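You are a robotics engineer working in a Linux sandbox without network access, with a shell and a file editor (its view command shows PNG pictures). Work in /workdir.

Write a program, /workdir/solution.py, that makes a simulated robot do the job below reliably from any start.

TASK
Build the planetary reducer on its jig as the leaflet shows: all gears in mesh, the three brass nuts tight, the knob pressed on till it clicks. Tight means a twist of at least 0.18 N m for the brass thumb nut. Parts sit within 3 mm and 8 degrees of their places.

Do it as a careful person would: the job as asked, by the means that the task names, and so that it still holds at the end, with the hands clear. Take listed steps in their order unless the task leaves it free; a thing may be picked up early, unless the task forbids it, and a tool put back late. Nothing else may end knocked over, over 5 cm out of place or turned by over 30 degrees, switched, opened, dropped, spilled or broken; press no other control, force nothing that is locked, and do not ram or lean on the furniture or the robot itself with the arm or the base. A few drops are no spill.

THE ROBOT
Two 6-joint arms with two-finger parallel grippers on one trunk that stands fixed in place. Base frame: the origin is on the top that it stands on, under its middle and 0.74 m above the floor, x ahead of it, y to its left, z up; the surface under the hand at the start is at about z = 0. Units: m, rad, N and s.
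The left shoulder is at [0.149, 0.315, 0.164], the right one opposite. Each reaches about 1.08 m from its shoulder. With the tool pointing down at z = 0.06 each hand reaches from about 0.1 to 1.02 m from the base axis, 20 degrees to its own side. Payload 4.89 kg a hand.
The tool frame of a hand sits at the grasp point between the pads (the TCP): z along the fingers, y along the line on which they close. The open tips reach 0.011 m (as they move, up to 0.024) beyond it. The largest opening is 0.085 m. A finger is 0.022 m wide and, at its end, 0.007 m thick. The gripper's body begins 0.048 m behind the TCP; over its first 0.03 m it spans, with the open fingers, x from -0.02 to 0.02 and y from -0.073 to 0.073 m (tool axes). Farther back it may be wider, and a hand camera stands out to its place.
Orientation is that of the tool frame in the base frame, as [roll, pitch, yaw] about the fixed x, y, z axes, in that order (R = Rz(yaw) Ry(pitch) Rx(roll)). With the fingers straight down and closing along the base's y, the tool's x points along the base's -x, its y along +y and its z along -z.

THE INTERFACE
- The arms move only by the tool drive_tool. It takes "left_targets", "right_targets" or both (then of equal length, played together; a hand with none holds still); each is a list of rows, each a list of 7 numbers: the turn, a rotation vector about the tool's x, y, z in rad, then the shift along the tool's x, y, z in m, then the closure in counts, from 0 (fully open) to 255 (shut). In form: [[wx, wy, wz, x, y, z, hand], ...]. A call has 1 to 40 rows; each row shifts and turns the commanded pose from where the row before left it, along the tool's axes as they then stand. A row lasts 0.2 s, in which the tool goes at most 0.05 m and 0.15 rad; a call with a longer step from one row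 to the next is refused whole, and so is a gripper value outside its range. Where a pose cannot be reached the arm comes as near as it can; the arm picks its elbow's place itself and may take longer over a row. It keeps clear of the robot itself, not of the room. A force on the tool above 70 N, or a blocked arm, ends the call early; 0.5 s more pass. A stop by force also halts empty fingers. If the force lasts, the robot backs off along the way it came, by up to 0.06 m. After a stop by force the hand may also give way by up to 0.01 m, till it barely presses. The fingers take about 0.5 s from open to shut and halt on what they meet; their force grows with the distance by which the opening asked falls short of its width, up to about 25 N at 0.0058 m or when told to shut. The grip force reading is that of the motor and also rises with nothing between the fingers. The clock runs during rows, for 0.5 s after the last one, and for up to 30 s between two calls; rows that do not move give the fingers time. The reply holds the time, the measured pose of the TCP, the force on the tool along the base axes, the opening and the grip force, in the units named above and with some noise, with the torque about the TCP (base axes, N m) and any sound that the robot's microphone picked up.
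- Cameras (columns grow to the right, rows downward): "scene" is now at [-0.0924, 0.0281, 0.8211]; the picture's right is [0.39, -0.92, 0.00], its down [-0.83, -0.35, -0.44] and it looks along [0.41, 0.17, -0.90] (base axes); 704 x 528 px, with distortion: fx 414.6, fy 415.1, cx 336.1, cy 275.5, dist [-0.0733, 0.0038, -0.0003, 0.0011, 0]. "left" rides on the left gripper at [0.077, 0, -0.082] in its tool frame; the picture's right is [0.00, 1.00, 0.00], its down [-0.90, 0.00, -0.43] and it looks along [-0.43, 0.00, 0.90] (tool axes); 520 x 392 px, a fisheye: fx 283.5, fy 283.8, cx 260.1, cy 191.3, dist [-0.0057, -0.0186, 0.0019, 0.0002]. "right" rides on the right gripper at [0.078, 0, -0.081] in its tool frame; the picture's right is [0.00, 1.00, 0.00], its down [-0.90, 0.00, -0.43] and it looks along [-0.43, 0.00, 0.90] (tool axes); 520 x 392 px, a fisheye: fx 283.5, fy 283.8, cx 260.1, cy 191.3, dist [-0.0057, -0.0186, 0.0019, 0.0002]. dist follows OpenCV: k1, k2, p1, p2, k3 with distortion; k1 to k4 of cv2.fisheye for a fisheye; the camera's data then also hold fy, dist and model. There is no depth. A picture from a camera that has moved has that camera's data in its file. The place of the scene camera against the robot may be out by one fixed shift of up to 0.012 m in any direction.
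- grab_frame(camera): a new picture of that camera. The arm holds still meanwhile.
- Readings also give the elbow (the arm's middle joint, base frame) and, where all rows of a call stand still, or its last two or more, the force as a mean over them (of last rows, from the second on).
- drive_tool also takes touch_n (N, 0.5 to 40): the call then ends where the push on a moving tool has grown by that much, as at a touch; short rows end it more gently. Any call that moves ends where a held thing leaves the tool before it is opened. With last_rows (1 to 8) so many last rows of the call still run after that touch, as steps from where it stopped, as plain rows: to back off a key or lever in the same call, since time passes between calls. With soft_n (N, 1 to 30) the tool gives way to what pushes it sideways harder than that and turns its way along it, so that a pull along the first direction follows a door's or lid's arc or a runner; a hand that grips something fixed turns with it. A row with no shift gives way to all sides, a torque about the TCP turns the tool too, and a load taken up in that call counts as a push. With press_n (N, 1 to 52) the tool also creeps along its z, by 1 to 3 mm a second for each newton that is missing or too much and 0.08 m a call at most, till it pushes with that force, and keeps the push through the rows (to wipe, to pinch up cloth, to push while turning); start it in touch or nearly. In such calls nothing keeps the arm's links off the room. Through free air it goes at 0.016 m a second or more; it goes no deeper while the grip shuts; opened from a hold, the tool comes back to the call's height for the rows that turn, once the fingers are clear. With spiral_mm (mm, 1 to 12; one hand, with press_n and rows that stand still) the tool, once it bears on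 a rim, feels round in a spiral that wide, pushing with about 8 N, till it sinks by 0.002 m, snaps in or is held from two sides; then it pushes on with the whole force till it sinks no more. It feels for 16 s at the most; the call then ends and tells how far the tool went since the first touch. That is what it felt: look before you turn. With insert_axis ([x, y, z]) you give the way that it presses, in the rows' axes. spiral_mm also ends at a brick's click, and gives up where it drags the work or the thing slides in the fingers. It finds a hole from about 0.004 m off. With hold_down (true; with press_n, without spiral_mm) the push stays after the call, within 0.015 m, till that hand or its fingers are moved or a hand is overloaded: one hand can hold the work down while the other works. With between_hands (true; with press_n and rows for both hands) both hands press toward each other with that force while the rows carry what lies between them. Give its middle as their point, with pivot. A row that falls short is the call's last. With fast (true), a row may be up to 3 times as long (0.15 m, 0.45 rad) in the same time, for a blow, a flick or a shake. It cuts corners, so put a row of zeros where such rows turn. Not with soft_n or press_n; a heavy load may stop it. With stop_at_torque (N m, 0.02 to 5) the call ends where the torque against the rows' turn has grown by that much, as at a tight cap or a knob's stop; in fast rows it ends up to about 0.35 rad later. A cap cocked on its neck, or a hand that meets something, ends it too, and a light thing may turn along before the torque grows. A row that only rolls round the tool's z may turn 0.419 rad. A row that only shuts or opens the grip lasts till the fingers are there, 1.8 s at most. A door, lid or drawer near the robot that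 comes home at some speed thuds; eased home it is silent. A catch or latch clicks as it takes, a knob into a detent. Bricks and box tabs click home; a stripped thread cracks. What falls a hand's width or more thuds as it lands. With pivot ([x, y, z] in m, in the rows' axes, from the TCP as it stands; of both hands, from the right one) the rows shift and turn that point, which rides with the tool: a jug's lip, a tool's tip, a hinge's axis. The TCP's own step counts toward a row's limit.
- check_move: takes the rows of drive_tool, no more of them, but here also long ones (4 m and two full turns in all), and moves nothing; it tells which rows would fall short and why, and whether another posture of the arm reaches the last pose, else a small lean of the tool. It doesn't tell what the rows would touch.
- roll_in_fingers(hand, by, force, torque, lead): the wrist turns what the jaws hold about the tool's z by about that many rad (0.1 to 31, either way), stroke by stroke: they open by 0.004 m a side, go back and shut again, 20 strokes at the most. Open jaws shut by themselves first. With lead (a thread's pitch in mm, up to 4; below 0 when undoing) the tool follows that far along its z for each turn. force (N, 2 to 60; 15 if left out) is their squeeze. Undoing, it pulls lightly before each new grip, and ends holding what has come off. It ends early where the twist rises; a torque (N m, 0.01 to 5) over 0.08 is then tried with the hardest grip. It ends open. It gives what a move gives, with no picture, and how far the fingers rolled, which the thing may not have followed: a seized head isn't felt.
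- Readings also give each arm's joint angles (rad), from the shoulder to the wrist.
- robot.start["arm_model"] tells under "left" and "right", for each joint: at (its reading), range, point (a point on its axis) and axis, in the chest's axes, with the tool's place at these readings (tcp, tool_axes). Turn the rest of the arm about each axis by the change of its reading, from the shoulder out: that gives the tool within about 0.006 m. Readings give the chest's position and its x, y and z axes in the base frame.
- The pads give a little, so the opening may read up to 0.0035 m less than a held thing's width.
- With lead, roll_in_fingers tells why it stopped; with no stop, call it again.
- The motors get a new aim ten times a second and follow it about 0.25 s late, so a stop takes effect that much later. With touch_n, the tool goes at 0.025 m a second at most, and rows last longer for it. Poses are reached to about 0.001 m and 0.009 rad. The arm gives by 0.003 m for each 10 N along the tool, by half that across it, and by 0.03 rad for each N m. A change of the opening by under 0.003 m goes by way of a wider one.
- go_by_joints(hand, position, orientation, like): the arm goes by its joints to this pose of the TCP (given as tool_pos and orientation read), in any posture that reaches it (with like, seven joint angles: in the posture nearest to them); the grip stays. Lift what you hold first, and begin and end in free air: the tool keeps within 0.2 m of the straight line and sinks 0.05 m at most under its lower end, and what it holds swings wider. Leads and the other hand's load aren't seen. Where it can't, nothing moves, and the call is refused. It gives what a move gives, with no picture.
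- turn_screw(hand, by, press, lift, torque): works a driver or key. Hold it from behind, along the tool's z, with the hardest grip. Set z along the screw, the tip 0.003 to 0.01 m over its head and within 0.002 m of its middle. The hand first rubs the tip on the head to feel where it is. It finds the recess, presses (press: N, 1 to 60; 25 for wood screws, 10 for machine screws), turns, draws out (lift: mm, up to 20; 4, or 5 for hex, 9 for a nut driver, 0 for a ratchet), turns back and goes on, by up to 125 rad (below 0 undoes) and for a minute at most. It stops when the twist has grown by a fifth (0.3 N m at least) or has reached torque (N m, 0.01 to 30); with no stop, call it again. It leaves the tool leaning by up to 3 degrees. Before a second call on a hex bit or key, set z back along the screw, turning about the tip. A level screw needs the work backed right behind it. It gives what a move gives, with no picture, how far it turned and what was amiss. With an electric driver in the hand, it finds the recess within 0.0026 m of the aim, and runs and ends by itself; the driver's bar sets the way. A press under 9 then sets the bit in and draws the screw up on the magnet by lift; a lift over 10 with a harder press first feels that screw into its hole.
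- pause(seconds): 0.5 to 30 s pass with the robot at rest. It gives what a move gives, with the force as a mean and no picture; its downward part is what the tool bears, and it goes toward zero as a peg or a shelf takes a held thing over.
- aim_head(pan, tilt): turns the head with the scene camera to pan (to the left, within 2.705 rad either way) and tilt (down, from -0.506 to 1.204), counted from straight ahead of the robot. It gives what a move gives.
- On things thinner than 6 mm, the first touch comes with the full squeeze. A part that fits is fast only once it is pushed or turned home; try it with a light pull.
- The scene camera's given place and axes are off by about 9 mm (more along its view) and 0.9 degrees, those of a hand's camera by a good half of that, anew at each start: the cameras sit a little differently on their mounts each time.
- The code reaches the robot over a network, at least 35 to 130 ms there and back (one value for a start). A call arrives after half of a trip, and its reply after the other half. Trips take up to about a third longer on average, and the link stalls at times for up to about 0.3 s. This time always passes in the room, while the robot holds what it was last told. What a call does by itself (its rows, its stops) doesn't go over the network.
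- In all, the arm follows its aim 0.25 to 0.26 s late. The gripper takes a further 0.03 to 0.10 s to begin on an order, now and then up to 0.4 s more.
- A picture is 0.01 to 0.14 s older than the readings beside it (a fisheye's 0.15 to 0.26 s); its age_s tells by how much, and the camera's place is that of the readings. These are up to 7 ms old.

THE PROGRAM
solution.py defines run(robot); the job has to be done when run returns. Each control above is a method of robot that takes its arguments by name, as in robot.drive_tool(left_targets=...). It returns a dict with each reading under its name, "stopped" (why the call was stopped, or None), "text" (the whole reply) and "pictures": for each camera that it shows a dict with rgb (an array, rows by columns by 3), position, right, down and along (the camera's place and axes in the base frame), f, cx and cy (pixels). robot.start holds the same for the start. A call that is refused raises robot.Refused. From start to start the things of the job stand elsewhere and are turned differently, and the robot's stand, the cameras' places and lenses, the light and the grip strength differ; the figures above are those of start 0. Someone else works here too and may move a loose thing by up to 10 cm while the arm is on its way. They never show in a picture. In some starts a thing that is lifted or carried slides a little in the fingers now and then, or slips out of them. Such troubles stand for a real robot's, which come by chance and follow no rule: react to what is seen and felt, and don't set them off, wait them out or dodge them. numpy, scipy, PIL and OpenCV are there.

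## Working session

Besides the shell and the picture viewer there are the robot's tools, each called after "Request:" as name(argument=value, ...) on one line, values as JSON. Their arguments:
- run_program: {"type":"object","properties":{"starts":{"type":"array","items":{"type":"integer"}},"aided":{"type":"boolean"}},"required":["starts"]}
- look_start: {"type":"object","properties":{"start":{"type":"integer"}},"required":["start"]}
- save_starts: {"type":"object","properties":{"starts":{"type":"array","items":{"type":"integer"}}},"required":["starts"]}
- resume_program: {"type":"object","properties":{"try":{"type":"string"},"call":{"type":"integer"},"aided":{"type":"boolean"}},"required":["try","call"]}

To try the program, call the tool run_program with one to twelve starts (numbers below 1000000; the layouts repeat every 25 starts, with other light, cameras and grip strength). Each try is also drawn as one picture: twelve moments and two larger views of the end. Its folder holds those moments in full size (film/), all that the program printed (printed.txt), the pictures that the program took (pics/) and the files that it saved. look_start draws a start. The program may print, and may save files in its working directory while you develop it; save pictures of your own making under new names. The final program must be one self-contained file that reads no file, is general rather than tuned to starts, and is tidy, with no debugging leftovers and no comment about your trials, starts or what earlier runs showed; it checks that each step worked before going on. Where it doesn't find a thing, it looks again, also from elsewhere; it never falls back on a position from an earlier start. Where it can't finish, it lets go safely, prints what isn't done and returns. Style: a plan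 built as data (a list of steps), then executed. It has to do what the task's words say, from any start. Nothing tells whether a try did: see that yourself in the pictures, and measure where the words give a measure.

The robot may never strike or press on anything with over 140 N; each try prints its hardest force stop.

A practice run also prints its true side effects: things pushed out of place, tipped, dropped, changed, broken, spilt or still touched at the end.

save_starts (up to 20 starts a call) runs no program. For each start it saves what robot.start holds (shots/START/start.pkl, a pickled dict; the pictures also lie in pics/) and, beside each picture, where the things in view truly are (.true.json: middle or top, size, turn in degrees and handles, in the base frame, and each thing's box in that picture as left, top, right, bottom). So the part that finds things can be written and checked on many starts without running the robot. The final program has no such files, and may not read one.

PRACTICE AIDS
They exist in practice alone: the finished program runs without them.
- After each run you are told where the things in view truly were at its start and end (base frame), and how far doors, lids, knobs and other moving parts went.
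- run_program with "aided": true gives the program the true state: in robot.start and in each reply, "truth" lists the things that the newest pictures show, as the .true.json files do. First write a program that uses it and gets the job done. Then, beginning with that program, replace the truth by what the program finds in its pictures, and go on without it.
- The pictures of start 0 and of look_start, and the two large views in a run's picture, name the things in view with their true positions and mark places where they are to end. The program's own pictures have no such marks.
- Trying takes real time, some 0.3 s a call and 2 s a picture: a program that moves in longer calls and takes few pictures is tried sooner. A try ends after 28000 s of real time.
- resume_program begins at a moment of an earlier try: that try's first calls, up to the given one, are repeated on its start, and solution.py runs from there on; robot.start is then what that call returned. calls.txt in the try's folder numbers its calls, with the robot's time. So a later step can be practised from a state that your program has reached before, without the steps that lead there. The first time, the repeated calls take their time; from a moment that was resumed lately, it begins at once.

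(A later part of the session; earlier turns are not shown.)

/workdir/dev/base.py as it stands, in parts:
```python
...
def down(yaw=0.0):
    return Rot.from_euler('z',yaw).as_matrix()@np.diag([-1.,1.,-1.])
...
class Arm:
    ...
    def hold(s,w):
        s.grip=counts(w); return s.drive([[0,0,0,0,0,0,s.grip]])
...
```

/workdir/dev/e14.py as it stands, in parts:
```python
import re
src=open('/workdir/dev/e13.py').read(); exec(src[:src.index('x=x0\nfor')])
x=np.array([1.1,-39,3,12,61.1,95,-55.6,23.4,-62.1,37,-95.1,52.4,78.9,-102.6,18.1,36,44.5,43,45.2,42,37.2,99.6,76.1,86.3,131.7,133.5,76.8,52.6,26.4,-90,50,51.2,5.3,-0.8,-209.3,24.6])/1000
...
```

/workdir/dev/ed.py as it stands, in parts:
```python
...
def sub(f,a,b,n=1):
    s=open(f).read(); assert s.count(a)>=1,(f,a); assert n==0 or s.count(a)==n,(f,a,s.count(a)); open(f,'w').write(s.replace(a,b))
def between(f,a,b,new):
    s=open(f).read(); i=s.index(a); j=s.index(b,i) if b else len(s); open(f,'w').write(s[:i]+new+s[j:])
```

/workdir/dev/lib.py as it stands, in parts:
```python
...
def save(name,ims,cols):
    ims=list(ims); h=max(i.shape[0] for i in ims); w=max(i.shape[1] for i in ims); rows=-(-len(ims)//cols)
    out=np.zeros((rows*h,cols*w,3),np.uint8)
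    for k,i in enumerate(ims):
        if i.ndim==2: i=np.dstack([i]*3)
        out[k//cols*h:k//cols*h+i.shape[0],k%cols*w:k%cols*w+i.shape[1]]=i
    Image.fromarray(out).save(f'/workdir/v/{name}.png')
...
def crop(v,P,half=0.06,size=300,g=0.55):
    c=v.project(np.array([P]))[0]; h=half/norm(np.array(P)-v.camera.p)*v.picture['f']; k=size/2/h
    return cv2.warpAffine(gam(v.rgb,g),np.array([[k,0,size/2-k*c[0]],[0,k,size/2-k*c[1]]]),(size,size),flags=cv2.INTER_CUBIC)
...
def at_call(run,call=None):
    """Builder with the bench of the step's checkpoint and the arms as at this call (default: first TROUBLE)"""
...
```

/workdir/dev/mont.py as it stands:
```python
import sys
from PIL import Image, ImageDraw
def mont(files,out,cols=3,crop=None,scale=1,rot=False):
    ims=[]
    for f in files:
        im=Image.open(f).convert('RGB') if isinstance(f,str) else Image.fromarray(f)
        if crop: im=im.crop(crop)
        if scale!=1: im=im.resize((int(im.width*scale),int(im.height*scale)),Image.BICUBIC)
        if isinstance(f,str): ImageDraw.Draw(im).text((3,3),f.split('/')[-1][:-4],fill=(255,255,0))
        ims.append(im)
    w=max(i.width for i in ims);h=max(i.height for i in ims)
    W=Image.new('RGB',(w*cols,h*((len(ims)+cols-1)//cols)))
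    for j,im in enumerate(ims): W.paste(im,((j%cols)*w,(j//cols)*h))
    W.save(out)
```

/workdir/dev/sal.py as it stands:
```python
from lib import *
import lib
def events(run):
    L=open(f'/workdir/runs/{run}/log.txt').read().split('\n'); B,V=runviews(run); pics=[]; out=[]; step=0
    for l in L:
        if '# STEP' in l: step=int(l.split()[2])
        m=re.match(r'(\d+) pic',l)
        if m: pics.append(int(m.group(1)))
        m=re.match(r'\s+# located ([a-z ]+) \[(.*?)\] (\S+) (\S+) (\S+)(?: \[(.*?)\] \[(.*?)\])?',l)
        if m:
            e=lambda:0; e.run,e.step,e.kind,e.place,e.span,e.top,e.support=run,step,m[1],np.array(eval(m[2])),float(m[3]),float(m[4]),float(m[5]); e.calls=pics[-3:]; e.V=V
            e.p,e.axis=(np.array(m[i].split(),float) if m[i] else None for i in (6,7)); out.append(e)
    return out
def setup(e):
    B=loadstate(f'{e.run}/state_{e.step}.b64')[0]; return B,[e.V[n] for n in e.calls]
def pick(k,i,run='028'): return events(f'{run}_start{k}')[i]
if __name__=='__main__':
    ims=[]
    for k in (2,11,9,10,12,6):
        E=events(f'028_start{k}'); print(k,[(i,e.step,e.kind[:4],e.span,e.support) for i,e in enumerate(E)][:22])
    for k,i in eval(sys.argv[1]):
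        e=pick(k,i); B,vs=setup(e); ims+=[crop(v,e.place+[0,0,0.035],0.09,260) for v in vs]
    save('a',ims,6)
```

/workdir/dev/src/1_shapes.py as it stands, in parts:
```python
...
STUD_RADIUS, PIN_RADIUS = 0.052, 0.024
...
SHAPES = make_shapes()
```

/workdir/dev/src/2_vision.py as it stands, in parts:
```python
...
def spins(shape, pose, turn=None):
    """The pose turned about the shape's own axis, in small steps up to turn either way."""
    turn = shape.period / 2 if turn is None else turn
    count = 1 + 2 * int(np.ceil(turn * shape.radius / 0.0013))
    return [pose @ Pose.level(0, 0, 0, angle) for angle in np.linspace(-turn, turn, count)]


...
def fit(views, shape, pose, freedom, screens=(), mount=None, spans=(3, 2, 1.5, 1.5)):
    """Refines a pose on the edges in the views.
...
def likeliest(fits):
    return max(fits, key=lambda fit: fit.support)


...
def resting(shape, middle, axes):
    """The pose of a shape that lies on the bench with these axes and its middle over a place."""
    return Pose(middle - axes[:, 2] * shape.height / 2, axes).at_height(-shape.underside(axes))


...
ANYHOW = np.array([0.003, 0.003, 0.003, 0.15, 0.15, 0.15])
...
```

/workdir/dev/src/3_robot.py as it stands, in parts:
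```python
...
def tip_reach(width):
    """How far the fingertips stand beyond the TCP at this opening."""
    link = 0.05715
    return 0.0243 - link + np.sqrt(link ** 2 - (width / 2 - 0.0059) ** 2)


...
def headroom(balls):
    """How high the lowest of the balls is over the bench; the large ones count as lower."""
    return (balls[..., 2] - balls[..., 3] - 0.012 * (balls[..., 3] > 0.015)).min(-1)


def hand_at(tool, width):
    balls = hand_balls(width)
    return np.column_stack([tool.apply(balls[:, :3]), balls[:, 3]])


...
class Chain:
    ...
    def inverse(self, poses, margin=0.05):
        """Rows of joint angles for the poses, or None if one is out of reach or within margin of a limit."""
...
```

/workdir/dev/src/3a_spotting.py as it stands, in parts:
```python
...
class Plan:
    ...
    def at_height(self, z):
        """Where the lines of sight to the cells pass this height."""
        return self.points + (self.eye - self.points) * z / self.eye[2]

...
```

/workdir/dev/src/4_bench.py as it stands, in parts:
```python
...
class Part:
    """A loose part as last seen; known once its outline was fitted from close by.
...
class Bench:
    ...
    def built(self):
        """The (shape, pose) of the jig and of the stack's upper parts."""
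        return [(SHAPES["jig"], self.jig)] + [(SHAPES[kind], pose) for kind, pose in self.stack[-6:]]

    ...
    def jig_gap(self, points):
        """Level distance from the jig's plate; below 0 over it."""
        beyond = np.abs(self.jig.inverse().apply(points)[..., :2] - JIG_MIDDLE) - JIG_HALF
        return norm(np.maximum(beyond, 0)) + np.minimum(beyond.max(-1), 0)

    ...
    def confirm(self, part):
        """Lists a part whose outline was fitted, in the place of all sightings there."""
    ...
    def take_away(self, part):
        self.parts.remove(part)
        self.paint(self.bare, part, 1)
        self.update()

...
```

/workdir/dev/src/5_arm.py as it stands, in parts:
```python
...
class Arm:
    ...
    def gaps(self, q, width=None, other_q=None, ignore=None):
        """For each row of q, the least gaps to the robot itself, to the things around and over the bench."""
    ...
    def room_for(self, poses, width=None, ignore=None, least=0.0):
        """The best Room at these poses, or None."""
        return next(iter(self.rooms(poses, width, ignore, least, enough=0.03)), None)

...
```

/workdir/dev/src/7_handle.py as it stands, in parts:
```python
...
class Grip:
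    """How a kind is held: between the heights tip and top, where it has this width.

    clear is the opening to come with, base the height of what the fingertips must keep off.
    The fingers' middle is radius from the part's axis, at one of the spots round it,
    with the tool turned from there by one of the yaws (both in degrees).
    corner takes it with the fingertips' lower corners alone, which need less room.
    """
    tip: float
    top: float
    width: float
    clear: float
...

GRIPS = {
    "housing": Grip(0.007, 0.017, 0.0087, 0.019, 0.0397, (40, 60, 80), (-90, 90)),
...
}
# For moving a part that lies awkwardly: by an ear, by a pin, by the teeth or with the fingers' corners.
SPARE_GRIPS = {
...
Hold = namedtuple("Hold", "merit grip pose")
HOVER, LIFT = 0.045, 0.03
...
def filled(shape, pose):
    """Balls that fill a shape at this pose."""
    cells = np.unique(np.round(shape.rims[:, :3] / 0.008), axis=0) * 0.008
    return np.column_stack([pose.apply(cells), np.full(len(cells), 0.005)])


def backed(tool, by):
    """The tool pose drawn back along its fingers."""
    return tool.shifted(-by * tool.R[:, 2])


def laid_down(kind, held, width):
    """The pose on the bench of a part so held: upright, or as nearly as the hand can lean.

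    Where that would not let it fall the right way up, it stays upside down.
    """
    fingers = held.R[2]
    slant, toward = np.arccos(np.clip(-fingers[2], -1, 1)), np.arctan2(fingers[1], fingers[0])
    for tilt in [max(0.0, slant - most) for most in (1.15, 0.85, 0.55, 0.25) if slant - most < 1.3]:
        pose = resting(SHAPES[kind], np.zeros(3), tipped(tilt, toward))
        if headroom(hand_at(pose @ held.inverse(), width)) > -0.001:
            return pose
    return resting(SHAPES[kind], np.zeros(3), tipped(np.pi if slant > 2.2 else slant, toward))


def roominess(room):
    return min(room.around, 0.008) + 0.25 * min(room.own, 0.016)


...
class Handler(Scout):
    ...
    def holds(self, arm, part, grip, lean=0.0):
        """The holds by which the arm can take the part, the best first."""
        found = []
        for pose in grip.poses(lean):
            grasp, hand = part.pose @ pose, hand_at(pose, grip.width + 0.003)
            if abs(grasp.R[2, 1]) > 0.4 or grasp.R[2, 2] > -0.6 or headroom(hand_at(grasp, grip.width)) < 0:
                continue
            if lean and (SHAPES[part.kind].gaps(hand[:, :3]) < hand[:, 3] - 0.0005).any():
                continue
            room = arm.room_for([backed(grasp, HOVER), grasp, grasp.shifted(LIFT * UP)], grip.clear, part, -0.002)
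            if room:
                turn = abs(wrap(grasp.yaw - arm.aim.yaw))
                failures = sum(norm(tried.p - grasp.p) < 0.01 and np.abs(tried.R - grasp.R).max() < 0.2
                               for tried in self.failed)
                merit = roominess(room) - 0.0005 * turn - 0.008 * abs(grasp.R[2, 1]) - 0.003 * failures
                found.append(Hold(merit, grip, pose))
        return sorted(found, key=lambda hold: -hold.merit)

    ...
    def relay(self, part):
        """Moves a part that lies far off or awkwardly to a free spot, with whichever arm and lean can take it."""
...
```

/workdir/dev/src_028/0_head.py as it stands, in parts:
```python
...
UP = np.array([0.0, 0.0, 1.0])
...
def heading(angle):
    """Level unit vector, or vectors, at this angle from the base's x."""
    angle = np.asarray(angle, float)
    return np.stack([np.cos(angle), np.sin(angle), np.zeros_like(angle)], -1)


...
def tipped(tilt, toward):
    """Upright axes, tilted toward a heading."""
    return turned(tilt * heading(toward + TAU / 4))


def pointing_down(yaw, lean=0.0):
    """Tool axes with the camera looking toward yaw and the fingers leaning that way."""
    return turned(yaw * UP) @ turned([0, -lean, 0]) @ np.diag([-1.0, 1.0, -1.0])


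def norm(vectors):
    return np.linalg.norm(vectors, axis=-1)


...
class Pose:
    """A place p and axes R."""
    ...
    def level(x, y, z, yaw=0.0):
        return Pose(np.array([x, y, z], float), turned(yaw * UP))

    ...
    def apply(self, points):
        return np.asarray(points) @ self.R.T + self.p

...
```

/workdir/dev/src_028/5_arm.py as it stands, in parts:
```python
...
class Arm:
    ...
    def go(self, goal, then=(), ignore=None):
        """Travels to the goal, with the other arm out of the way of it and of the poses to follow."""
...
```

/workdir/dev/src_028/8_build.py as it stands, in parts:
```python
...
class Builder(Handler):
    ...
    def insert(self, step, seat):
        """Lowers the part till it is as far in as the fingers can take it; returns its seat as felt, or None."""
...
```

```bash
cd /workdir; for k in 30 31 35 37 36; do echo "== $k"; grep -nE "SABOT|TROUBLE|located|relay|GAVE|astray|fallen" runs/029_start$k/log.txt | sed 's/  */ /g' | cut -c1-170 | awk '/SABOT/{f=1} f' | head -22; done; sed -n 120,150p dev/lib.py; cat dev/e8.py dev/e2.py | head -60
```

```text
== 30
709: # SABOTAGE 13 cover 25.28 16.9 [0.2689 0.3928 0.137 ]
712: # TROUBLE test drop
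716: # fallen in [0.2345 0.2951 0.2697 0.2657 0.288 0.2661 0.3027 0.3045]
719: # astray [0.2689 0.3928 0.137 ] [([0.188, 0.388], 0.98)]
735: # located cover [0.1878, 0.3881, 0.0] 0.04 0.06 0.87 [0.1882 0.3882 0.0207] [ 0.4663 -0.0259 0.8842]
736: # TROUBLE neither hand can take the cover
739: # fallen in [0.3821 0.3566 0.3221 0.2862 0.2454 0.2664 0.2652 0.2562]
742: # astray [0.2689 0.3928 0.137 ] [([0.164, 0.415], 0.32)]
765: # located cover [0.1637, 0.4149, 0.0] 0.07 0.06 0.25 [0.1088 0.46 0.0474] [0.7393 0.6589 0.1389]
784: # located cover [0.2925, 0.3795, 0.0] 0.12 0.11 0.27 [0.2881 0.402 0.1092] [0.13 0.98 0.12]
787: # astray [0.2689 0.3928 0.137 ] [([0.188, 0.388], 0.97)]
803: # located cover [0.1878, 0.3881, 0.0] 0.04 0.06 0.9 [0.1883 0.3885 0.0212] [ 0.4767 -0.0092 0.879 ]
804: # TROUBLE neither hand can take the cover
807: # fallen in [0.42 0.3778 0.3204 0.3377 0.2556 0.2657 0.2948 0.2675]
810: # astray [0.2689 0.3928 0.137 ] [([0.164, 0.415], 0.32)]
833: # located cover [0.1637, 0.4149, 0.0] 0.07 0.06 0.23 [0.0893 0.4668 0.0546] [0.679 0.6705 0.299 ]
852: # located cover [0.2925, 0.3795, 0.0] 0.12 0.11 0.27 [0.2722 0.3781 0.0776] [-0.6556 0.0063 0.7551]
855: # astray [0.2689 0.3928 0.137 ] [([0.188, 0.388], 0.99)]
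874: # located cover [0.1878, 0.3881, 0.0] 0.04 0.06 0.92 [0.1885 0.3884 0.0211] [0.4825 0.0089 0.8758]
875: # TROUBLE neither hand can take the cover
878: # fallen in [0.428 0.3822 0.3601 0.2825 0.2648 0.2598 0.2747 0.2655]
881: # astray [0.2689 0.3928 0.137 ] [([0.164, 0.417], 0.31)]
== 31
799: # SABOTAGE 13 cover 29.34 -19.31 [0.325 0.2934 0.1426]
802: # TROUBLE test drop
806: # fallen in [0.4054 0.3741 0.3541 0.3113 0.2706 0.2584 0.2327 0.2398]
809: # astray [0.325 0.2933 0.1426] [([0.385, 0.372], 0.98)]
818: # located cover [0.3854, 0.3724, 0.0] 0.04 0.06 0.76 [0.3815 0.3696 0.008 ] [0.11 0.1 0.99]
819: # relay right 0.01 0. 0.02
946: # SABOTAGE 15 nut 62.13 -14.29 [0.3515 0.26 0.1182]
949: # TROUBLE test drop
954: # fallen in [0.2404 0.1456 0.1749 0.1842]
957: # astray [0.3515 0.26 0.1182] [([0.442, 0.184], 1.0), ([0.105, 0.354], 0.42)]
976: # located nut [0.4424, 0.1836, 0.0] 0.02 0.06 0.65 [0.4446 0.183 0.0145] [-0.01 0.01 -1. ]
977: # TROUBLE neither hand can take the nut
980: # fallen in [0.3109 0.2816 0.3171 0.2733]
983: # astray [0.3515 0.26 0.1182] [([0.444, 0.187], 0.99), ([0.131, 0.378], 0.44), ([0.126, 0.465], 0.38), ([0.145, 0.424], 0.27)]
1002: # located nut [0.4437, 0.1869, 0.0] 0.02 0.06 0.66 [0.4447 0.183 0.0145] [-0.01 -0.02 -1. ]
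1003: # TROUBLE neither hand can take the nut
1007: # fallen in [0.1665 0.1932 0.2381 0.2228]
1010: # astray [0.3515 0.26 0.1182] [([0.445, 0.182], 1.0)]
1029: # located nut [0.4447, 0.1825, 0.0] 0.02 0.06 0.69 [0.4446 0.1832 0.0143] [ 0. -0.01 -1. ]
1030: # TROUBLE neither hand can take the nut
1033: # fallen in [0.2993 0.3238 0.2356 0.2626]
1036: # astray [0.3515 0.26 0.1182] [([0.44, 0.182], 0.99), ([0.094, 0.352], 0.44)]
== 35
715: # SABOTAGE 13 cover 56.66 -12.54 [0.327 0.2334 0.1279]
718: # TROUBLE test drop
722: # fallen in [0.4321 0.3717 0.3347 0.3413 0.3133 0.3007 0.291 0.2577]
725: # astray [0.327 0.2334 0.1279] [([0.35, 0.205], 0.54)]
733: # located cover [0.3501, 0.2053, 0.0] 0.07 0.06 0.92 [0.338 0.2138 0.0312] [ 0.4295 -0.5748 0.6965]
734: # relay right 0.01 0. 0.02
801: # TROUBLE the part slipped out of the fingers
805: # astray [0.2644 0.3865 0.0293] [([0.27, 0.39], 1.0)]
813: # located nut [0.2702, 0.3903, 0.0] 0.02 0.06 0.81 [0.2655 0.3877 0.0029] [0.4719 0.3291 0.818 ]
814: # relay left 0.01 0. 0.03
826: # TROUBLE the fingers missed the nut
831: # astray [0.2644 0.3865 0.0293] [([0.27, 0.392], 1.0), ([0.134, 0.418], 0.39)]
843: # located nut [0.2702, 0.3915, 0.0] 0.02 0.06 0.86 [0.2658 0.3877 0.0026] [0.4703 0.3237 0.821 ]
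844: # relay left 0.01 14.32 0.03
873: # located nut [0.168, 0.28, 0.0] 0.02 0.06 0.97 [ 0.1687 0.2789 -0.0006] [0.01 0. 1. ]
967: # located nut [0.3919, 0.029, 0.0] 0.02 0.06 0.97 [ 0.391 0.0293 -0.0008] [0.01 0.01 1. ]
983: # SABOTAGE 16 nut 40.45 32.4 [0.2443 0.2655 0.1358]
986: # TROUBLE test drop
990: # fallen in [0.2019 0.2295 0.2701 0.2618]
993: # astray [0.2444 0.2655 0.1358] [([-0.003, 0.253], 0.98)]
1015: # located nut [-0.0026, 0.253, 0.0] 0.02 0.06 0.73 [-0.007 0.2533 0.0153] [-0.01 0.01 -1. ]
1016: # TROUBLE neither hand can take the nut
== 37
943: # SABOTAGE 11 planet 33.72 -27.68 [0.2686 0.1889 0.1321]
946: # TROUBLE test drop
950: # fallen in [0.4639 0.3388 0.3305 0.327 0.3321 0.3668]
953: # astray [0.2687 0.1889 0.1321] [([0.1, 0.352], 0.25)]
973: # located planet [0.0996, 0.3518, 0.0] 0.02 0.06 0.41 [0.1073 0.3523 0.0119] [-0.6397 0.6761 0.3656]
992: # located planet [0.2937, 0.1797, 0.0] 0.07 0.11 0.74 [0.2755 0.1855 0.0631] [-0.3111 -0.4347 0.8451]
993: # relay right 0. 28.65 0.03
1031: # TROUBLE the part slipped out of the fingers
1035: # fallen in [0.4061 0.3565 0.3384 0.3515 0.3584 0.3539]
1038: # astray [0.2783 0.162 0.106 ] []
1046: # located planet [0.2937, 0.1797, 0.0] 0.07 0.11 0.85 [0.2949 0.156 0.0556] [0. 0. 1.]
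1047: # relay right -0. 28.65 0.03
1057: # TROUBLE the fingers missed the planet
1060: # fallen in [0.3343 0.3867 0.4119 0.3843 0.3945 0.295 ]
1063: # astray [0.2783 0.162 0.106 ] []
1071: # located planet [0.2937, 0.1797, 0.0] 0.07 0.11 0.88 [0.2949 0.156 0.0555] [-0. 0. 1.]
1072: # relay left -0. 28.65 0.03
1083: # TROUBLE the fingers missed the planet
1087: # fallen in [0.4979 0.3928 0.4305 0.482 0.4521 0.4698]
1091: # astray [0.2783 0.162 0.106 ] []
1102: # located planet [0.2937, 0.1797, 0.0] 0.07 0.11 0.84 [0.2948 0.1559 0.0556] [-0. 0. 1.]
1103: # relay right -0. 45.84 0.03
== 36
753: # SABOTAGE 12 sun 8.5 -8.72 [0.306 0.2883 0.117 ]
756: # TROUBLE test drop
760: # fallen in [0.4022 0.3706 0.3649 0.3427 0.3867]
763: # astray [0.306 0.2883 0.1169] [([0.088, 0.354], 0.37)]
782: # located sun [0.0885, 0.354, 0.0] 0.02 0.06 0.38 [0.1113 0.3779 0.0371] [-0.5017 -0.865 -0.0087]
803: # located sun [0.2932, 0.2804, 0.0] 0.07 0.11 0.55 [0.3113 0.2907 0.0685] [-0.5927 0.7953 0.127 ]
804: # TROUBLE neither hand can take the sun
807: # fallen in [0.3848 0.3811 0.3919 0.3733 0.4398]
810: # astray [0.306 0.2883 0.1169] [([0.1, 0.358], 0.4)]
832: # located sun [0.1001, 0.3578, 0.0] 0.02 0.06 0.43 [0.1231 0.3638 0.0175] [-0.7842 0.503 0.3633]
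853: # located sun [0.2932, 0.2804, 0.0] 0.07 0.11 0.59 [0.3115 0.2907 0.0691] [-0.5958 0.7935 0.1241]
854: # TROUBLE neither hand can take the sun
857: # fallen in [0.3522 0.3814 0.3636 0.4167 0.3252]
860: # astray [0.306 0.2883 0.1169] [([0.104, 0.36], 0.42)]
882: # located sun [0.1038, 0.3598, 0.0] 0.02 0.06 0.43 [0.1232 0.3633 0.0161] [-0.8316 0.4169 0.367 ]
903: # located sun [0.2932, 0.2804, 0.0] 0.07 0.11 0.59 [0.3104 0.2903 0.0701] [-0.5641 0.8192 0.1032]
904: # relay left -0.01 103.13 0.03
915: # TROUBLE the fingers missed the sun
919: # fallen in [0.3936 0.3209 0.4205 0.3007 0.3496]
922: # astray [0.306 0.2883 0.1169] []
942: # located sun [0.2932, 0.2804, 0.0] 0.07 0.11 0.58 [0.311 0.2911 0.0688] [-0.5833 0.7992 0.145 ]
943: # relay right -0.01 103.13 0.03
def pics(run,hand='right'): return sorted(glob.glob(f'/workdir/runs/{run}/pics/*_{hand}.png'))
import re
def runviews(run,B=None):
    """call number -> View (mount, bias from a checkpoint of that run)"""
    L=open(f'/workdir/runs/{run}/log.txt').read().split('\n')
    if B is None: B=loadstate(run+'/'+os.path.basename(sorted(glob.glob(f'/workdir/runs/{run}/state_*'))[0]))[0]
    last={}; out={}; shots={'left':[],'right':[]}; step=None; kind=None
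    for i,l in enumerate(L):
        if '# STEP' in l: step=int(l.split()[2])
        m=re.search(r' p\[(.*?)\] o\[(.*?)\].* w([0-9.]+)',l)
        if m and not l.startswith(' '):
            h='left' if 'left' in l.split(' p[')[0] else 'right'
            last[h]=(Pose(np.array([float(x) for x in m.group(1).split()])/1000+getattr(B,h).bias,Rotation.from_euler('xyz',np.radians([float(x) for x in m.group(2).split()])).as_matrix()),float(m.group(3)))
        m=re.match(r'(\d+) pic (left|right)',l)
        if m: shots[m.group(2)].append((int(m.group(1)),last.get(m.group(2)),step,L[i+1]))
    class Lazy(dict):
        def __getitem__(s,n):
            h,path,(tool,w),step,nxt=dict.__getitem__(s,n); b=hand_balls(w); b[:,:3]=tool.apply(b[:,:3])
            v=View(loadpic(path),getattr(B,h).mount,tool,b); v.hand,v.width,v.step,v.next=h,w,step,nxt; return v
    out=Lazy()
    for h in shots:
        for (n,t,step,nxt),path in zip(shots[h],pics(run,h)[-len(shots[h]):] if shots[h] else []): out[n]=(h,path,t,step,nxt)
    return B,out
def at_call(run,call=None):
    """Builder with the bench of the step's checkpoint and the arms as at this call (default: first TROUBLE)"""
    L=open(f'/workdir/runs/{run}/log.txt').read().split('\n'); last={}; step=0; grip=None
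    for l in L:
        if '# STEP' in l: step=int(l.split()[2])
        if call is None and 'TROUBLE' in l and 'clear way' in l: break
        m=re.search(r' p\[(.*?)\] o\[(.*?)\].* w([0-9.]+)',l)
        if m and not l.startswith(' '):
from sal import *
def run(e,verbose=False):
    B,vs=setup(e); place=e.place
    things=B.bench.built()+[(SHAPES[p.kind],p.pose) for p in B.bench.sure_parts() if norm(p.middle-place)<e.span+0.05 and p.kind!=e.kind]
    rows=[]; lib.note=lambda *a: rows.append(a)
    c=place-[e.span,e.span,0]; t=time.time(); f=locate(vs,e.kind,c,c+[2*e.span,2*e.span,e.top],things)
    best=max(range(len(rows)),key=lambda i:rows[i][1]) if rows else -1
    print(e.run[4:],e.kind[:7],e.span,'was',e.support,'now %.2f'%f.support,*([f.pose.p.round(3),f.pose.R[:,2].round(2)] if f.pose else []),'rank',best,'/',len(rows),'%.0fs'%(time.time()-t),flush=True)
    if verbose:
        for r in rows: print('    ',round(r[1],2),r[2].round(3),r[3].round(2),round(r[4],2))
    return B,vs,f,things
if __name__=='__main__':
    ims=[]
    for a in eval(sys.argv[1]):
        e=pick(*a); B,vs,f,things=run(e,len(sys.argv)>3)
        if f.pose: ims+=[overlay(v,[(SHAPES[e.kind],f.pose,things)],size=260) for v in vs]
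    save(sys.argv[2],ims,6)
from lib import *
import lib
lib.note=lambda *a: print('   ',*a)
def fake(arm):
    def play(poses,**o):
        st=[a.inverse()@b for a,b in zip([arm.aim]+poses,poses)]; q=arm.chain.inverse(poses,margin=0)
        print('   play',arm.name,len(poses),'max step %.3f %.3f'%(max(norm(s.p) for s in st),max(Rotation.from_matrix(s.R).magnitude() for s in st)),'gaps',arm.gaps(q).min(0).round(3),'zmax %.2f'%max(p.p[2] for p in poses))
        arm.at=arm.aim=poses[-1]; arm.q=q[-1:]
    arm.play=play
if __name__=='__main__':
  for k,hand,kind in ((2,'right','output carrier'),(6,'left','ring'),(11,'left','ring'),(12,'left','ring')):
    B,step=at_call(f'027_start{k}'); a=getattr(B,hand); fake(B.left); fake(B.right)
    part=min((p for p in B.bench.parts if p.kind==kind),key=lambda p:norm((p.pose.p-a.at.p)[:2]))
    B.bench.take_away(part); B.kind,B.grip,B.holder=kind,GRIPS[kind],a
    B.held=a.at.inverse()@Pose.level(*part.pose.p[:2],0.045,part.pose.yaw); a.cargo=filled(SHAPES[kind],B.held)
    t=time.time(); spot=next(B.free_spots(a)); goal=spot@B.held.inverse(); print(k,spot.p.round(3),'tilt',round(spot.tilt,2),'%.1fs'%(time.time()-t))
    try: a.go(goal.shifted(HOVER*UP),[goal.shifted(0.003*UP)],B.bench.jig)
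    except Trouble as e: print(e)
    print('   %.1fs'%(time.time()-t))
  B,step=at_call('027_start8',49); fake(B.left); fake(B.right); print(8,B.right.q.round(2),B.right.chain.low.round(2),B.right.chain.high.round(2))
  B.right.look=B.left.look=lambda: 1
  t=time.time(); B.look_at(np.array([0.41,0.43,0]),0.05,0.3); print('   %.1fs'%(time.time()-t))
```

```bash
cd /workdir; cp -r dev/src dev/src_029b; cat > /tmp/p1.py <<'EOF'
import sys; sys.path.insert(0,'/workdir/dev')
from ed import *
f='7_handle.py'
between(f,'    clear is the opening to come with, base','GRIPS = {','''    clear is the opening to come with.  The fingers' middle is radius from the part's axis,
    at one of the spots round it, with the tool turned from there by one of the yaws (both in degrees).
    """
    tip: float
    top: float
    width: float
    clear: float
    radius: float = 0.0
    spots: tuple = (0,)
    yaws: tuple = tuple(range(0, 120, 15))

    def poses(self, lean):
        """In the part's frame, the tool's axes at the middle of the gripped side; lean is about the tool's y."""
        return [Pose(self.radius * heading(spot) + (self.tip + self.top) / 2 * UP, pointing_down(spot + yaw, lean))
                for third in THIRDS for spot in np.radians(self.spots) + third for yaw in np.radians(self.yaws)]

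    def bite(self, lean, slide, depth):
        """How much of the gripped side is well on the pads, with its middle slide from theirs and depth from their end."""
        along = np.linspace(-0.5, 0.5, 21) * (self.top - self.tip)
        on_pad = (np.abs(slide + along * np.sin(lean)) < 0.0105) & (depth + along * np.cos(lean) > 0.0012)
        return on_pad.mean() * (self.top - self.tip)


''')
between(f,'# For moving a part that lies awkwardly','Hold = ','''# For moving a part that lies awkwardly: by an ear, by a pin, by the teeth or with less room.
SPARE_GRIPS = {
    "housing": Grip(0.0008, 0.010, 0.0188, 0.030, 0.056, (0,), (0, 180)),
    "ring": Grip(0.009, 0.019, 0.0188, 0.030, 0.056, (0,), (0, 180)),
    "bearing": Grip(0.0065, 0.013, 0.032, 0.038),
    "output carrier": Grip(0.0282, 0.037, 0.0078, 0.018, PIN_RADIUS, (0,), (-30, 0, 30, 150, 180, 210)),
    "middle carrier": Grip(0.020, 0.0288, 0.0078, 0.018, PIN_RADIUS, (0,), (-30, 0, 30, 150, 180, 210)),
    "planet": Grip(0.0065, 0.012, 0.026, 0.031, yaws=tuple(range(0, 120, 10))),
    "sun": Grip(0.004, 0.012, 0.026, 0.036),
}
''')
between(f,'def laid_down(','def roominess','''def fitted(part, grip, lean):
    """Yields the tool poses, in the part's frame, that keep the hand off the bench and the part, each with a cost.

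    A slanting hand may slide aside, so that its fingertips' lower corners take the part.
    """
    deepest = 0.003 if lean else (grip.top - grip.tip) / 2
    for side in grip.poses(lean):
        slope = (part.pose @ side).R[2]
        if abs(slope[1]) > 0.4 or slope[2] > -0.6:
            continue
        for slide in np.sign(slope[0]) * np.array([0, 0.004, 0.007, 0.0095] if abs(slope[0]) > 0.2 else [0]):
            for depth in np.arange(deepest, -0.001, -0.001):
                pose, bite = side @ Pose.level(slide, 0, depth - tip_reach(grip.width)), grip.bite(lean, slide, depth)
                if bite < 0.0025 or headroom(hand_at(part.pose @ pose, grip.width)) < 0.0003:
                    continue
                hand = hand_at(pose, grip.width + 0.003)
                if not (lean or slide) or (SHAPES[part.kind].gaps(hand[:, :3]) > hand[:, 3] - 0.0005).all():
                    yield pose, 0.008 * abs(slope[1]) + 0.15 * abs(slide) + max(0.0, 0.0035 - bite)
                    break


def laid_down(kind, held, width):
    """The pose on the bench of a part so held: upright, or as nearly as the hand can lean.

    Where that would not even stand it on its edge, it stays upside down.
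    """
    fingers = held.R[2]
    slant, toward = np.arccos(np.clip(-fingers[2], -1, 1)), np.arctan2(fingers[1], fingers[0])
    for tilt in [max(0.0, slant - most) for most in (1.15, 0.85, 0.7, 0.55, 0.25) if slant - most < 1.75]:
        pose = resting(SHAPES[kind], np.zeros(3), tipped(tilt, toward))
        if headroom(hand_at(pose @ held.inverse(), width)) > -0.003:
            return pose
    return resting(SHAPES[kind], np.zeros(3), tipped(np.pi if slant > 2.2 else slant, toward))


''')
between(f,'        for pose in grip.poses(lean):\n            grasp, hand','            room = arm.room_for([backed(grasp, HOVER), grasp, grasp.shifted','''        for pose, cost in fitted(part, grip, lean):
            grasp = part.pose @ pose
''')
sub(f,'''                merit = roominess(room) - 0.0005 * turn - 0.008 * abs(grasp.R[2, 1]) - 0.003 * failures
                found.append(Hold(merit, grip, pose))''','''                found.append(Hold(roominess(room) - cost - 0.0005 * turn - 0.003 * failures, grip, pose))''')
EOF
cat dev/ed.py; python3 /tmp/p1.py; cat > dev/e17.py <<'EOF'
"""relay from logged locate results: (run,start,index)"""
from sal import *
import e2, lib
def relay_case(e,pose=None,verbose=True):
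    B,vs=setup(e)
    A,_=at_call(e.run,e.calls[-1]); B.left,B.right=A.left,A.right; B.left.bench=B.right.bench=B.bench; B.tumbled=set()
    if pose is None:
        z=e.axis/norm(e.axis); R=tipped(np.arccos(z[2]),np.arctan2(z[1],z[0])); things=B.bench.built()
        pose=likeliest(fit(vs,SHAPES[e.kind],p,ANYHOW/3,things) for p in spins(SHAPES[e.kind],Pose(e.p,R))[::3]).pose
    for a in (B.left,B.right):
        def play(poses,a=a,**o):
            q=a.chain.inverse(poses,margin=0); a.at=a.aim=poses[-1]; a.q=q[-1:]
        a.play=play; a.ask_guard=lambda p:1; a.settle=lambda *x,**k:False; a.set_opening=lambda w:1
    part=Part(e.kind,pose,1.0,True); B.bench.confirm(part); out=[]
    def pk(arm,part,hold):
        g=part.pose@hold.pose; arm.width=hold.grip.clear; out.append('%s merit %.4f world lean %d touch %s w%.3f'%(arm.name,hold.merit,round(np.degrees(np.pi-g.tilt)),(1000*(hold.pose.inverse().apply((hold.grip.tip+hold.grip.top)/2*UP)-tip_reach(hold.grip.width)*UP)).round(1),hold.grip.clear)); arm.go(backed(g,HOVER),[g],part); arm.play([g.at_height(max(g.p[2]+0.03,0.05 if B.bench.jig_gap(part.middle)>0.02 else 0.14))])
        B.kind,B.grip,B.held,B.holder=part.kind,hold.grip,hold.pose.inverse(),arm; arm.cargo=filled(SHAPES[part.kind],B.held); B.bench.take_away(part)
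        out.append('laid %.2f'%laid_down(B.kind,B.held,B.grip.width).tilt)
    B.pick=pk; B.measure=lambda a:1; t=time.time()
    try: B.relay(part)
    except Trouble as x: out.append('TROUBLE %s'%x)
    print(e.run,e.kind,pose.p.round(3),'tilt %.0f'%np.degrees(pose.tilt),*out,'%.0fs'%(time.time()-t),flush=True)
if __name__=='__main__':
    for run in sys.argv[1:]:
        seen=[]
        for e in events(run):
            if e.support>=0.5 and not any(k==e.kind and norm(p-e.p)<0.005 for k,p in seen) and (e.axis[2]<0.99 or e.p[2]>0.004):
                seen.append((e.kind,e.p)); relay_case(e)
EOF
(dev/py e17.py 029_start30 029_start31 029_start35 029_start27 > /tmp/a.txt 2>&1 &) ; dev/py e17.py 029_start36 029_start37 029_start33 029_start34 2>&1 | tail -20; sleep 20; tail -20 /tmp/a.txt
```

```text
import re
def sub(f,a,b,n=1):
    s=open(f).read(); assert s.count(a)>=1,(f,a); assert n==0 or s.count(a)==n,(f,a,s.count(a)); open(f,'w').write(s.replace(a,b))
def between(f,a,b,new):
    s=open(f).read(); i=s.index(a); j=s.index(b,i) if b else len(s); open(f,'w').write(s[:i]+new+s[j:])
    relay right 0.00790500092293841 45.836623610465836 0.0256
029_start36 nut [0.411 0.109 0.013] tilt 89 right merit 0.0119 world lean 43 touch [-1.8 -0.  -1.7] w0.036 laid 0.25 1s
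Traceback (most recent call last):
  File "/workdir/dev/e17.py", line 28, in <module>
    seen.append((e.kind,e.p)); relay_case(e)
                               ~~~~~~~~~~^^^
  File "/workdir/dev/e17.py", line 9, in relay_case
    pose=likeliest(fit(vs,SHAPES[e.kind],p,ANYHOW/3,things) for p in spins(SHAPES[e.kind],Pose(e.p,R))[::3]).pose
         ~~~~~~~~~^^^^^^^^^^^^^^^^^^^^^^^^^^^^^^^^^^^^^^^^^^^^^^^^^^^^^^^^^^^^^^^^^^^^^^^^^^^^^^^^^^^^^^^^^^
  File "/workdir/dev/src/2_vision.py", line 152, in likeliest
    return max(fits, key=lambda fit: fit.support)
  File "/workdir/dev/e17.py", line 9, in <genexpr>
    pose=likeliest(fit(vs,SHAPES[e.kind],p,ANYHOW/3,things) for p in spins(SHAPES[e.kind],Pose(e.p,R))[::3]).pose
                   ~~~^^^^^^^^^^^^^^^^^^^^^^^^^^^^^^^^^^^^^
  File "/workdir/dev/src/2_vision.py", line 144, in fit
    traces = [view.trace(shape, placed, span, screens) for view in views]
              ~~~~~~~~~~^^^^^^^^^^^^^^^^^^^^^^^^^^^^^^
  File "/workdir/dev/src/2_vision.py", line 73, in trace
    raise Trouble("the part is hidden from the camera")
lib.Trouble: the part is hidden from the camera
029_start30 cover [0.188 0.388 0.021] tilt 28 TROUBLE neither hand can take the cover 0s
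    relay right 0.010316233254989338 8.537736562175269e-07 0.0188
029_start31 cover [0.381 0.37  0.008] tilt 9 right merit 0.0103 world lean 9 touch [56.   0.  -3.6] w0.030 laid 0.00 1s
029_start31 nut [0.445 0.183 0.015] tilt 180 TROUBLE neither hand can take the nut 0s
    relay right 0.0065113813176961915 0.0 0.0188
029_start35 cover [0.338 0.214 0.031] tilt 46 right merit 0.0065 world lean 46 touch [-56.    0.   -3.6] w0.030 laid 0.00 0s
    relay left 0.008501474407845953 14.323944878270595 0.0256
029_start35 nut [0.266 0.388 0.003] tilt 35 left merit 0.0095 world lean 23 touch [-1.  0. -4.] w0.036 laid 0.00 1s
029_start35 nut [-0.007  0.253  0.015] tilt 179 TROUBLE neither hand can take the nut 0sTraceback (most recent call last):
  File "/tmp/p1.py", line 4, in <module>
    between(f,'    clear is the opening to come with, base','GRIPS = {','''    clear is the opening to come with.  The fingers' middle is radius from the part's axis,
    ~~~~~~~^^^^^^^^^^^^^^^^^^^^^^^^^^^^^^^^^^^^^^^^^^^^^^^^^^^^^^^^^^^^^^^^^^^^^^^^^^^^^^^^^^^^^^^^^^^^^^^^^^^^^^^^^^^^^^^^^^^^^^^^^^^^^^^^^^^^^^^^^^^^^^^^^^^^^^^^^^^
        at one of the spots round it, with the tool turned from there by one of the yaws (both in degrees).
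        ^^^^^^^^^^^^^^^^^^^^^^^^^^^^^^^^^^^^^^^^^^^^^^^^^^^^^^^^^^^^^^^^^^^^^^^^^^^^^^^^^^^^^^^^^^^^^^^^^^^
    ...<20 lines>...
    
    
    ''')
    ^^^^
  File "/workdir/dev/ed.py", line 5, in between
    s=open(f).read(); i=s.index(a); j=s.index(b,i) if b else len(s); open(f,'w').write(s[:i]+new+s[j:])
      ~~~~^^^
FileNotFoundError: [Errno 2] No such file or directory: '7_handle.py'
```

```bash
cd /workdir/dev/src; python3 /tmp/p1.py; cd /workdir; python3 - <<'EOF'
import sys; sys.path.insert(0,'/workdir/dev')
from ed import *
sub('dev/e17.py',"        pose=likeliest(fit(vs,SHAPES[e.kind],p,ANYHOW/3,things) for p in spins(SHAPES[e.kind],Pose(e.p,R))[::3]).pose\n","        try: pose=likeliest(fit(vs,SHAPES[e.kind],p,ANYHOW/3,things) for p in spins(SHAPES[e.kind],Pose(e.p,R))[::3]).pose\n        except Trouble: pose=Pose(e.p,R)\n")
sub('dev/e17.py',"    B,vs=setup(e)\n","    B,vs=setup(e); lib.note=lambda *a:1\n")
EOF
(dev/py e17.py 029_start30 029_start31 029_start35 029_start27 > /tmp/a.txt 2>&1 &) ; dev/py e17.py 029_start36 029_start37 029_start33 029_start34 2>&1 | tail -20; sleep 10; tail -20 /tmp/a.txt
```

```text
029_start36 sun [0.311 0.291 0.068] tilt 82 right merit 0.0013 world lean 20 touch [-7. -0. -3.] w0.036 laid 0.40 3s
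029_start36 nut [0.411 0.109 0.013] tilt 89 right merit 0.0119 world lean 43 touch [-0. -0. -3.] w0.036 laid 0.00 1s
029_start36 knob [0.265 0.285 0.076] tilt 1 left merit 0.0071 world lean 1 touch [ 0.   0.  -5.7] w0.040 laid 0.00 1s
029_start37 output carrier [0.452 0.384 0.003] tilt 42 right merit 0.0114 world lean 42 touch [ 0.   0.  -2.5] w0.068 laid 0.00 2s
029_start37 planet [0.273 0.184 0.037] tilt 0 right merit 0.0029 world lean 29 touch [ 9.5  0.  -3. ] w0.031 laid 0.00 24s
029_start37 planet [0.275 0.185 0.063] tilt 32 right merit 0.0048 world lean 32 touch [ 9.5 -0.  -2.5] w0.036 laid 0.00 3s
029_start37 planet [0.295 0.156 0.056] tilt 0 right merit 0.0012 world lean 29 touch [-9.5  0.  -3. ] w0.036 laid 0.00 24s
029_start30 cover [0.188 0.388 0.021] tilt 28 TROUBLE neither hand can take the cover 1s
029_start31 cover [0.381 0.37  0.008] tilt 9 left merit 0.0114 world lean 9 touch [56.   0.  -1.6] w0.030 laid 0.00 1s
029_start31 nut [0.445 0.183 0.015] tilt 180 right merit 0.0104 world lean 51 touch [-7.  0. -1.] w0.036 laid 1.55 3s
029_start35 cover [0.338 0.214 0.031] tilt 46 right merit 0.0065 world lean 46 touch [-56.    0.   -3.6] w0.030 laid 0.00 1s
029_start35 nut [0.266 0.388 0.003] tilt 35 left merit 0.0084 world lean 35 touch [-7.  -0.  -4.2] w0.036 laid 0.00 2s
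029_start35 nut [-0.007  0.253  0.015] tilt 179 right merit 0.0108 world lean 52 touch [-7. -0. -2.] w0.036 laid 1.55 8s
```

```bash
cd /workdir; grep -nE "STEP|SABOT|TROUBLE|located|relay|fallen|# grip" runs/029_start37/log.txt | sed 's/  */ /g' | cut -c1-150 | sed -n 12,40p; sed -n 1046,1058p runs/029_start37/log.txt | sed 's/  */ /g' | cut -c1-220;  sed -n 1072,1083p runs/029_start37/log.txt | sed 's/  */ /g' | cut -c1-220; grep -nE "TROUBLE|# grip" runs/029_start37/log.txt | sed 's/  */ /g' | cut -c1-150 | tail -14
```

```text
189: # fallen in [0.3672 0.286 0.312 0.3138 0.3122 0.3846 0.3018 0.3898 0.3648]
211: # located output carrier [0.4032, 0.2958, 0.0] 0.03 0.06 0.11 [0.3783 0.2851 0.0168] [-0.09 -0.9 0.42]
231: # located output carrier [0.2937, 0.1797, 0.0] 0.09 0.11 0.43 [0.2884 0.1789 0.0514] [ 0.14 0.01 -0.99]
243: # located output carrier [0.4363, 0.3612, 0.0] 0.04 0.06 0.75 [0.4522 0.3839 0.0033] [-0.309 -0.5937 0.743 ]
244: # relay right 0.01 0. 0.06
253: # grip output carrier 0.06 [ 0.8 -0. 41.59] [ 0. 0. 41.53]
274: # located output carrier [0.408, 0.296, 0.0] 0.03 0.06 0.78 [ 0.4085 0.297 -0.0008] [0. 0.01 1. ]
283: # grip output carrier 0.06 [-1.16 0.02 41.8 ] [ 0. 0. 41.53]
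304: # STEP 3 ring
317: # grip ring 0.01 [ 0.64 -38.3 33.28] [ 0. -38.6 33.3]
340: # STEP 4 planet
352: # grip planet 0.03 [ 0.91 0.04 30.6 ] [ 0. 0. 30.86]
358: # TROUBLE the part slipped out of the fingers
362: # fallen in [0.3254 0.3517 0.3166 0.2773 0.2858 0.2757]
373: # located planet [0.3327, 0.0863, 0.0] 0.02 0.06 0.79 [ 0.3328 0.086 -0.0006] [-0. -0.01 1. ]
385: # grip planet 0.03 [ 0.36 0.37 31. ] [ 0. 0. 30.86]
423: # STEP 5 planet
435: # grip planet 0.03 [-0.12 0.28 30.2 ] [ 0. 0. 30.86]
444: # TROUBLE the part slipped out of the fingers
448: # fallen in [0.4567 0.4503 0.4023 0.4283 0.359 0.3416]
459: # located planet [0.2937, 0.1797, 0.0] 0.07 0.11 0.88 [0.2727 0.1836 0.0367] [0. 0. 1.]
460: # relay right 0. 28.65 0.03
468: # grip planet 0.03 [14.08 -0.37 29.91] [13.12 0. 29.56]
491: # grip planet 0.03 [ 0.78 0.79 31.39] [ 0. 0. 30.86]
520: # STEP 6 planet
532: # grip planet 0.03 [-0.56 0.09 30.2 ] [ 0. 0. 30.86]
562: # STEP 7 middle carrier
580: # grip middle carrier 0.06 [ 0.5 -0.42 32.7 ] [ 0. 0. 33.33]
605: # STEP 8 ring
 # located planet [0.2937, 0.1797, 0.0] 0.07 0.11 0.85 [0.2949 0.156 0.0556] [0. 0. 1.]
 # relay right -0. 28.65 0.03
655 t1340.2 {right: 1} p[288.5 188.9 134.8] o[-179.9 17.1 112.2] F[-0.27 -0.11 -0.09] T[-0.02 0.0 0.03] w0.0307 
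656 t1343.2 {right: 12} p[293.2 132.5 128.3] o[180.0 -28.5 89.6] F[0.02 -0.16 0.05] T[0.02 -0.01 0.0] w0.0307 
657 pic right
 # examine planet 1. [0.2949 0.156 0.0556] {'planet': 1.0} [0.2952 0.1556 0.0558] [10.16 1.14]
658 t1346.5 {right: 11 touch_n: 6 soft_n: 20} p[294.0 150.4 94.7] o[179.3 -28.0 90.0] F[-0.3 -0.8 0.4] T[0.01 -0.01 -0.01] w0.0307 
659 t1347.6 {right: 3 touch_n: 4 soft_n: 20} p[293.7 151.8 92.0] o[179.3 -28.0 90.0] F[0.1 -0.1 0.4] T[0.05 0.01 -0.02] w0.0302 stopped in row 3: touch
 # grip planet 0.03 [-13.55 0.66 33.75] [-13.12 -0. 29.56]
660 t1348.4 {right: 1} p[293.7 151.9 92.0] o[179.3 -28.0 90.0] F[-0.26 0.22 -0.68] T[0.02 0.01 0.02] w0.0302 
661 t1351.4 {right: 12 touch_n: 6 soft_n: 20} p[293.4 132.7 128.5] o[179.3 -28.0 90.0] F[-0.1 0.1 0.7] T[0.01 0.03 -0.02] w0.0309 
 # TROUBLE the fingers missed the planet
662 t1353.7 {right: 8} p[277.7 137.9 148.8] o[-179.9 -0.4 89.5] F[-0.03 -0.16 -0.06] T[0.0 0.01 0.0] w0.0309 
 # relay left -0. 28.65 0.03
672 t1380.6 {left: 1} p[47.3 673.4 674.2] o[179.6 0.4 -54.0] F[-0.01 -0.25 -0.16] T[0.01 -0.02 -0.01] w0.031 
673 t1387.3 {right: 29} p[308.6 -383.9 671.5] o[179.7 0.0 156.3] F[0.0 0.2 0.4] T[0.02 -0.01 0.02] w0.0309 
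674 t1395.9 {left: 40} p[295.3 128.0 124.1] o[179.6 28.4 -90.4] F[-0.08 0.13 -0.43] T[0.02 -0.04 0.0] w0.031 
675 pic left
 # examine planet 1. [0.2949 0.156 0.0555] {'planet': 0.93} [0.2938 0.1587 0.0557] [10.31 1.56]
676 t1399.0 {left: 11 touch_n: 6 soft_n: 20} p[293.7 151.4 94.8] o[179.1 30.3 -90.1] F[-0.2 0.3 -0.2] T[-0.01 0.01 -0.02] w0.031 
677 t1399.9 {left: 3 touch_n: 4 soft_n: 20} p[293.9 151.6 94.5] o[179.1 30.3 -90.1] F[0.6 -0.3 -0.4] T[-0.03 0.01 0.06] w0.031 stopped in row 2 (left hand): touch
 # grip planet 0.03 [14.16 -0.89 36.69] [13.12 -0. 29.56]
678 t1400.7 {left: 1} p[293.9 151.6 94.4] o[179.1 30.3 -90.1] F[-0.37 0.13 -0.24] T[-0.03 0.0 0.0] w0.031 
679 t1403.5 {left: 11 touch_n: 6 soft_n: 20} p[295.0 131.1 125.9] o[179.1 30.3 -90.1] F[-0.6 0.0 -0.5] T[0.01 -0.03 -0.06] w0.031 
 # TROUBLE the fingers missed the planet
1110: # grip planet 0.03 [-15.38 -0.74 39.4 ] [-14.66 -0. 28.39]
1113: # TROUBLE the fingers missed the planet
1133: # TROUBLE the fingers have no room round the planet
1156: # grip planet 0.03 [14.86 -0.96 35.71] [14.66 0. 28.39]
1159: # TROUBLE the fingers missed the planet
1201: # TROUBLE the fingers have no room round the planet
1224: # grip planet 0.03 [13.35 -1.04 34.78] [13.12 0. 29.56]
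1227: # TROUBLE the fingers missed the planet
1251: # grip planet 0.03 [13.68 0.14 34.07] [13.12 0. 29.56]
1254: # TROUBLE the fingers missed the planet
1280: # grip planet 0.03 [-14.03 -0.17 35.88] [-13.12 -0. 29.56]
1283: # TROUBLE the fingers missed the planet
1305: # grip planet 0.03 [13.73 0.26 32.21] [13.12 0. 29.56]
1308: # TROUBLE the fingers missed the planet
```

```bash
cd /workdir; cat > /tmp/v1.py <<'EOF'
from sal import *
ims=[]
for run,idx in (('029_start37',None),('029_start30',None),('029_start36',None)):
    E=[e for e in events(run) if e.support>=0.5]
    print(run,[(i,e.kind[:3],e.step,e.p.round(3).tolist()) for i,e in enumerate(E)][:8], len(E))
    for e in ([E[1],[x for x in E if x.step==11][1]] if '37' in run else [[x for x in E if x.kind=='cover'][0]] if '30' in run else [[x for x in E if x.kind=='knob'][0]]):
        B,vs=setup(e); ims+=[crop(v,e.p+[0,0,0.008],0.06 if e.kind!='cover' else 0.1,260) for v in vs]
save('a',ims,6)
EOF
cp /tmp/v1.py dev/v1.py; dev/py v1.py
```

```text
029_start37 [(0, 'out', 2, [0.452, 0.384, 0.003]), (1, 'out', 2, [0.408, 0.297, -0.001]), (2, 'pla', 4, [0.333, 0.086, -0.001]), (3, 'pla', 5, [0.273, 0.184, 0.037]), (4, 'pla', 11, [0.276, 0.186, 0.063]), (5, 'pla', 11, [0.295, 0.156, 0.056]), (6, 'pla', 11, [0.295, 0.156, 0.056]), (7, 'pla', 11, [0.295, 0.156, 0.056])] 15
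029_start30 [(0, 'cov', 13, [0.188, 0.388, 0.021]), (1, 'cov', 13, [0.188, 0.388, 0.021]), (2, 'cov', 13, [0.188, 0.388, 0.021]), (3, 'cov', 13, [0.188, 0.388, 0.021]), (4, 'cov', 13, [0.188, 0.389, 0.021]), (5, 'cov', 13, [0.188, 0.389, 0.021]), (6, 'cov', 13, [0.188, 0.389, 0.021]), (7, 'cov', 13, [0.188, 0.389, 0.021])] 11
029_start36 [(0, 'pla', 10, [0.208, 0.147, -0.0]), (1, 'sun', 12, [0.311, 0.291, 0.068]), (2, 'sun', 12, [0.312, 0.291, 0.069]), (3, 'sun', 12, [0.31, 0.29, 0.07]), (4, 'sun', 12, [0.311, 0.291, 0.069]), (5, 'sun', 12, [0.311, 0.292, 0.069]), (6, 'sun', 12, [0.311, 0.291, 0.069]), (7, 'sun', 12, [0.311, 0.291, 0.069])] 16
```

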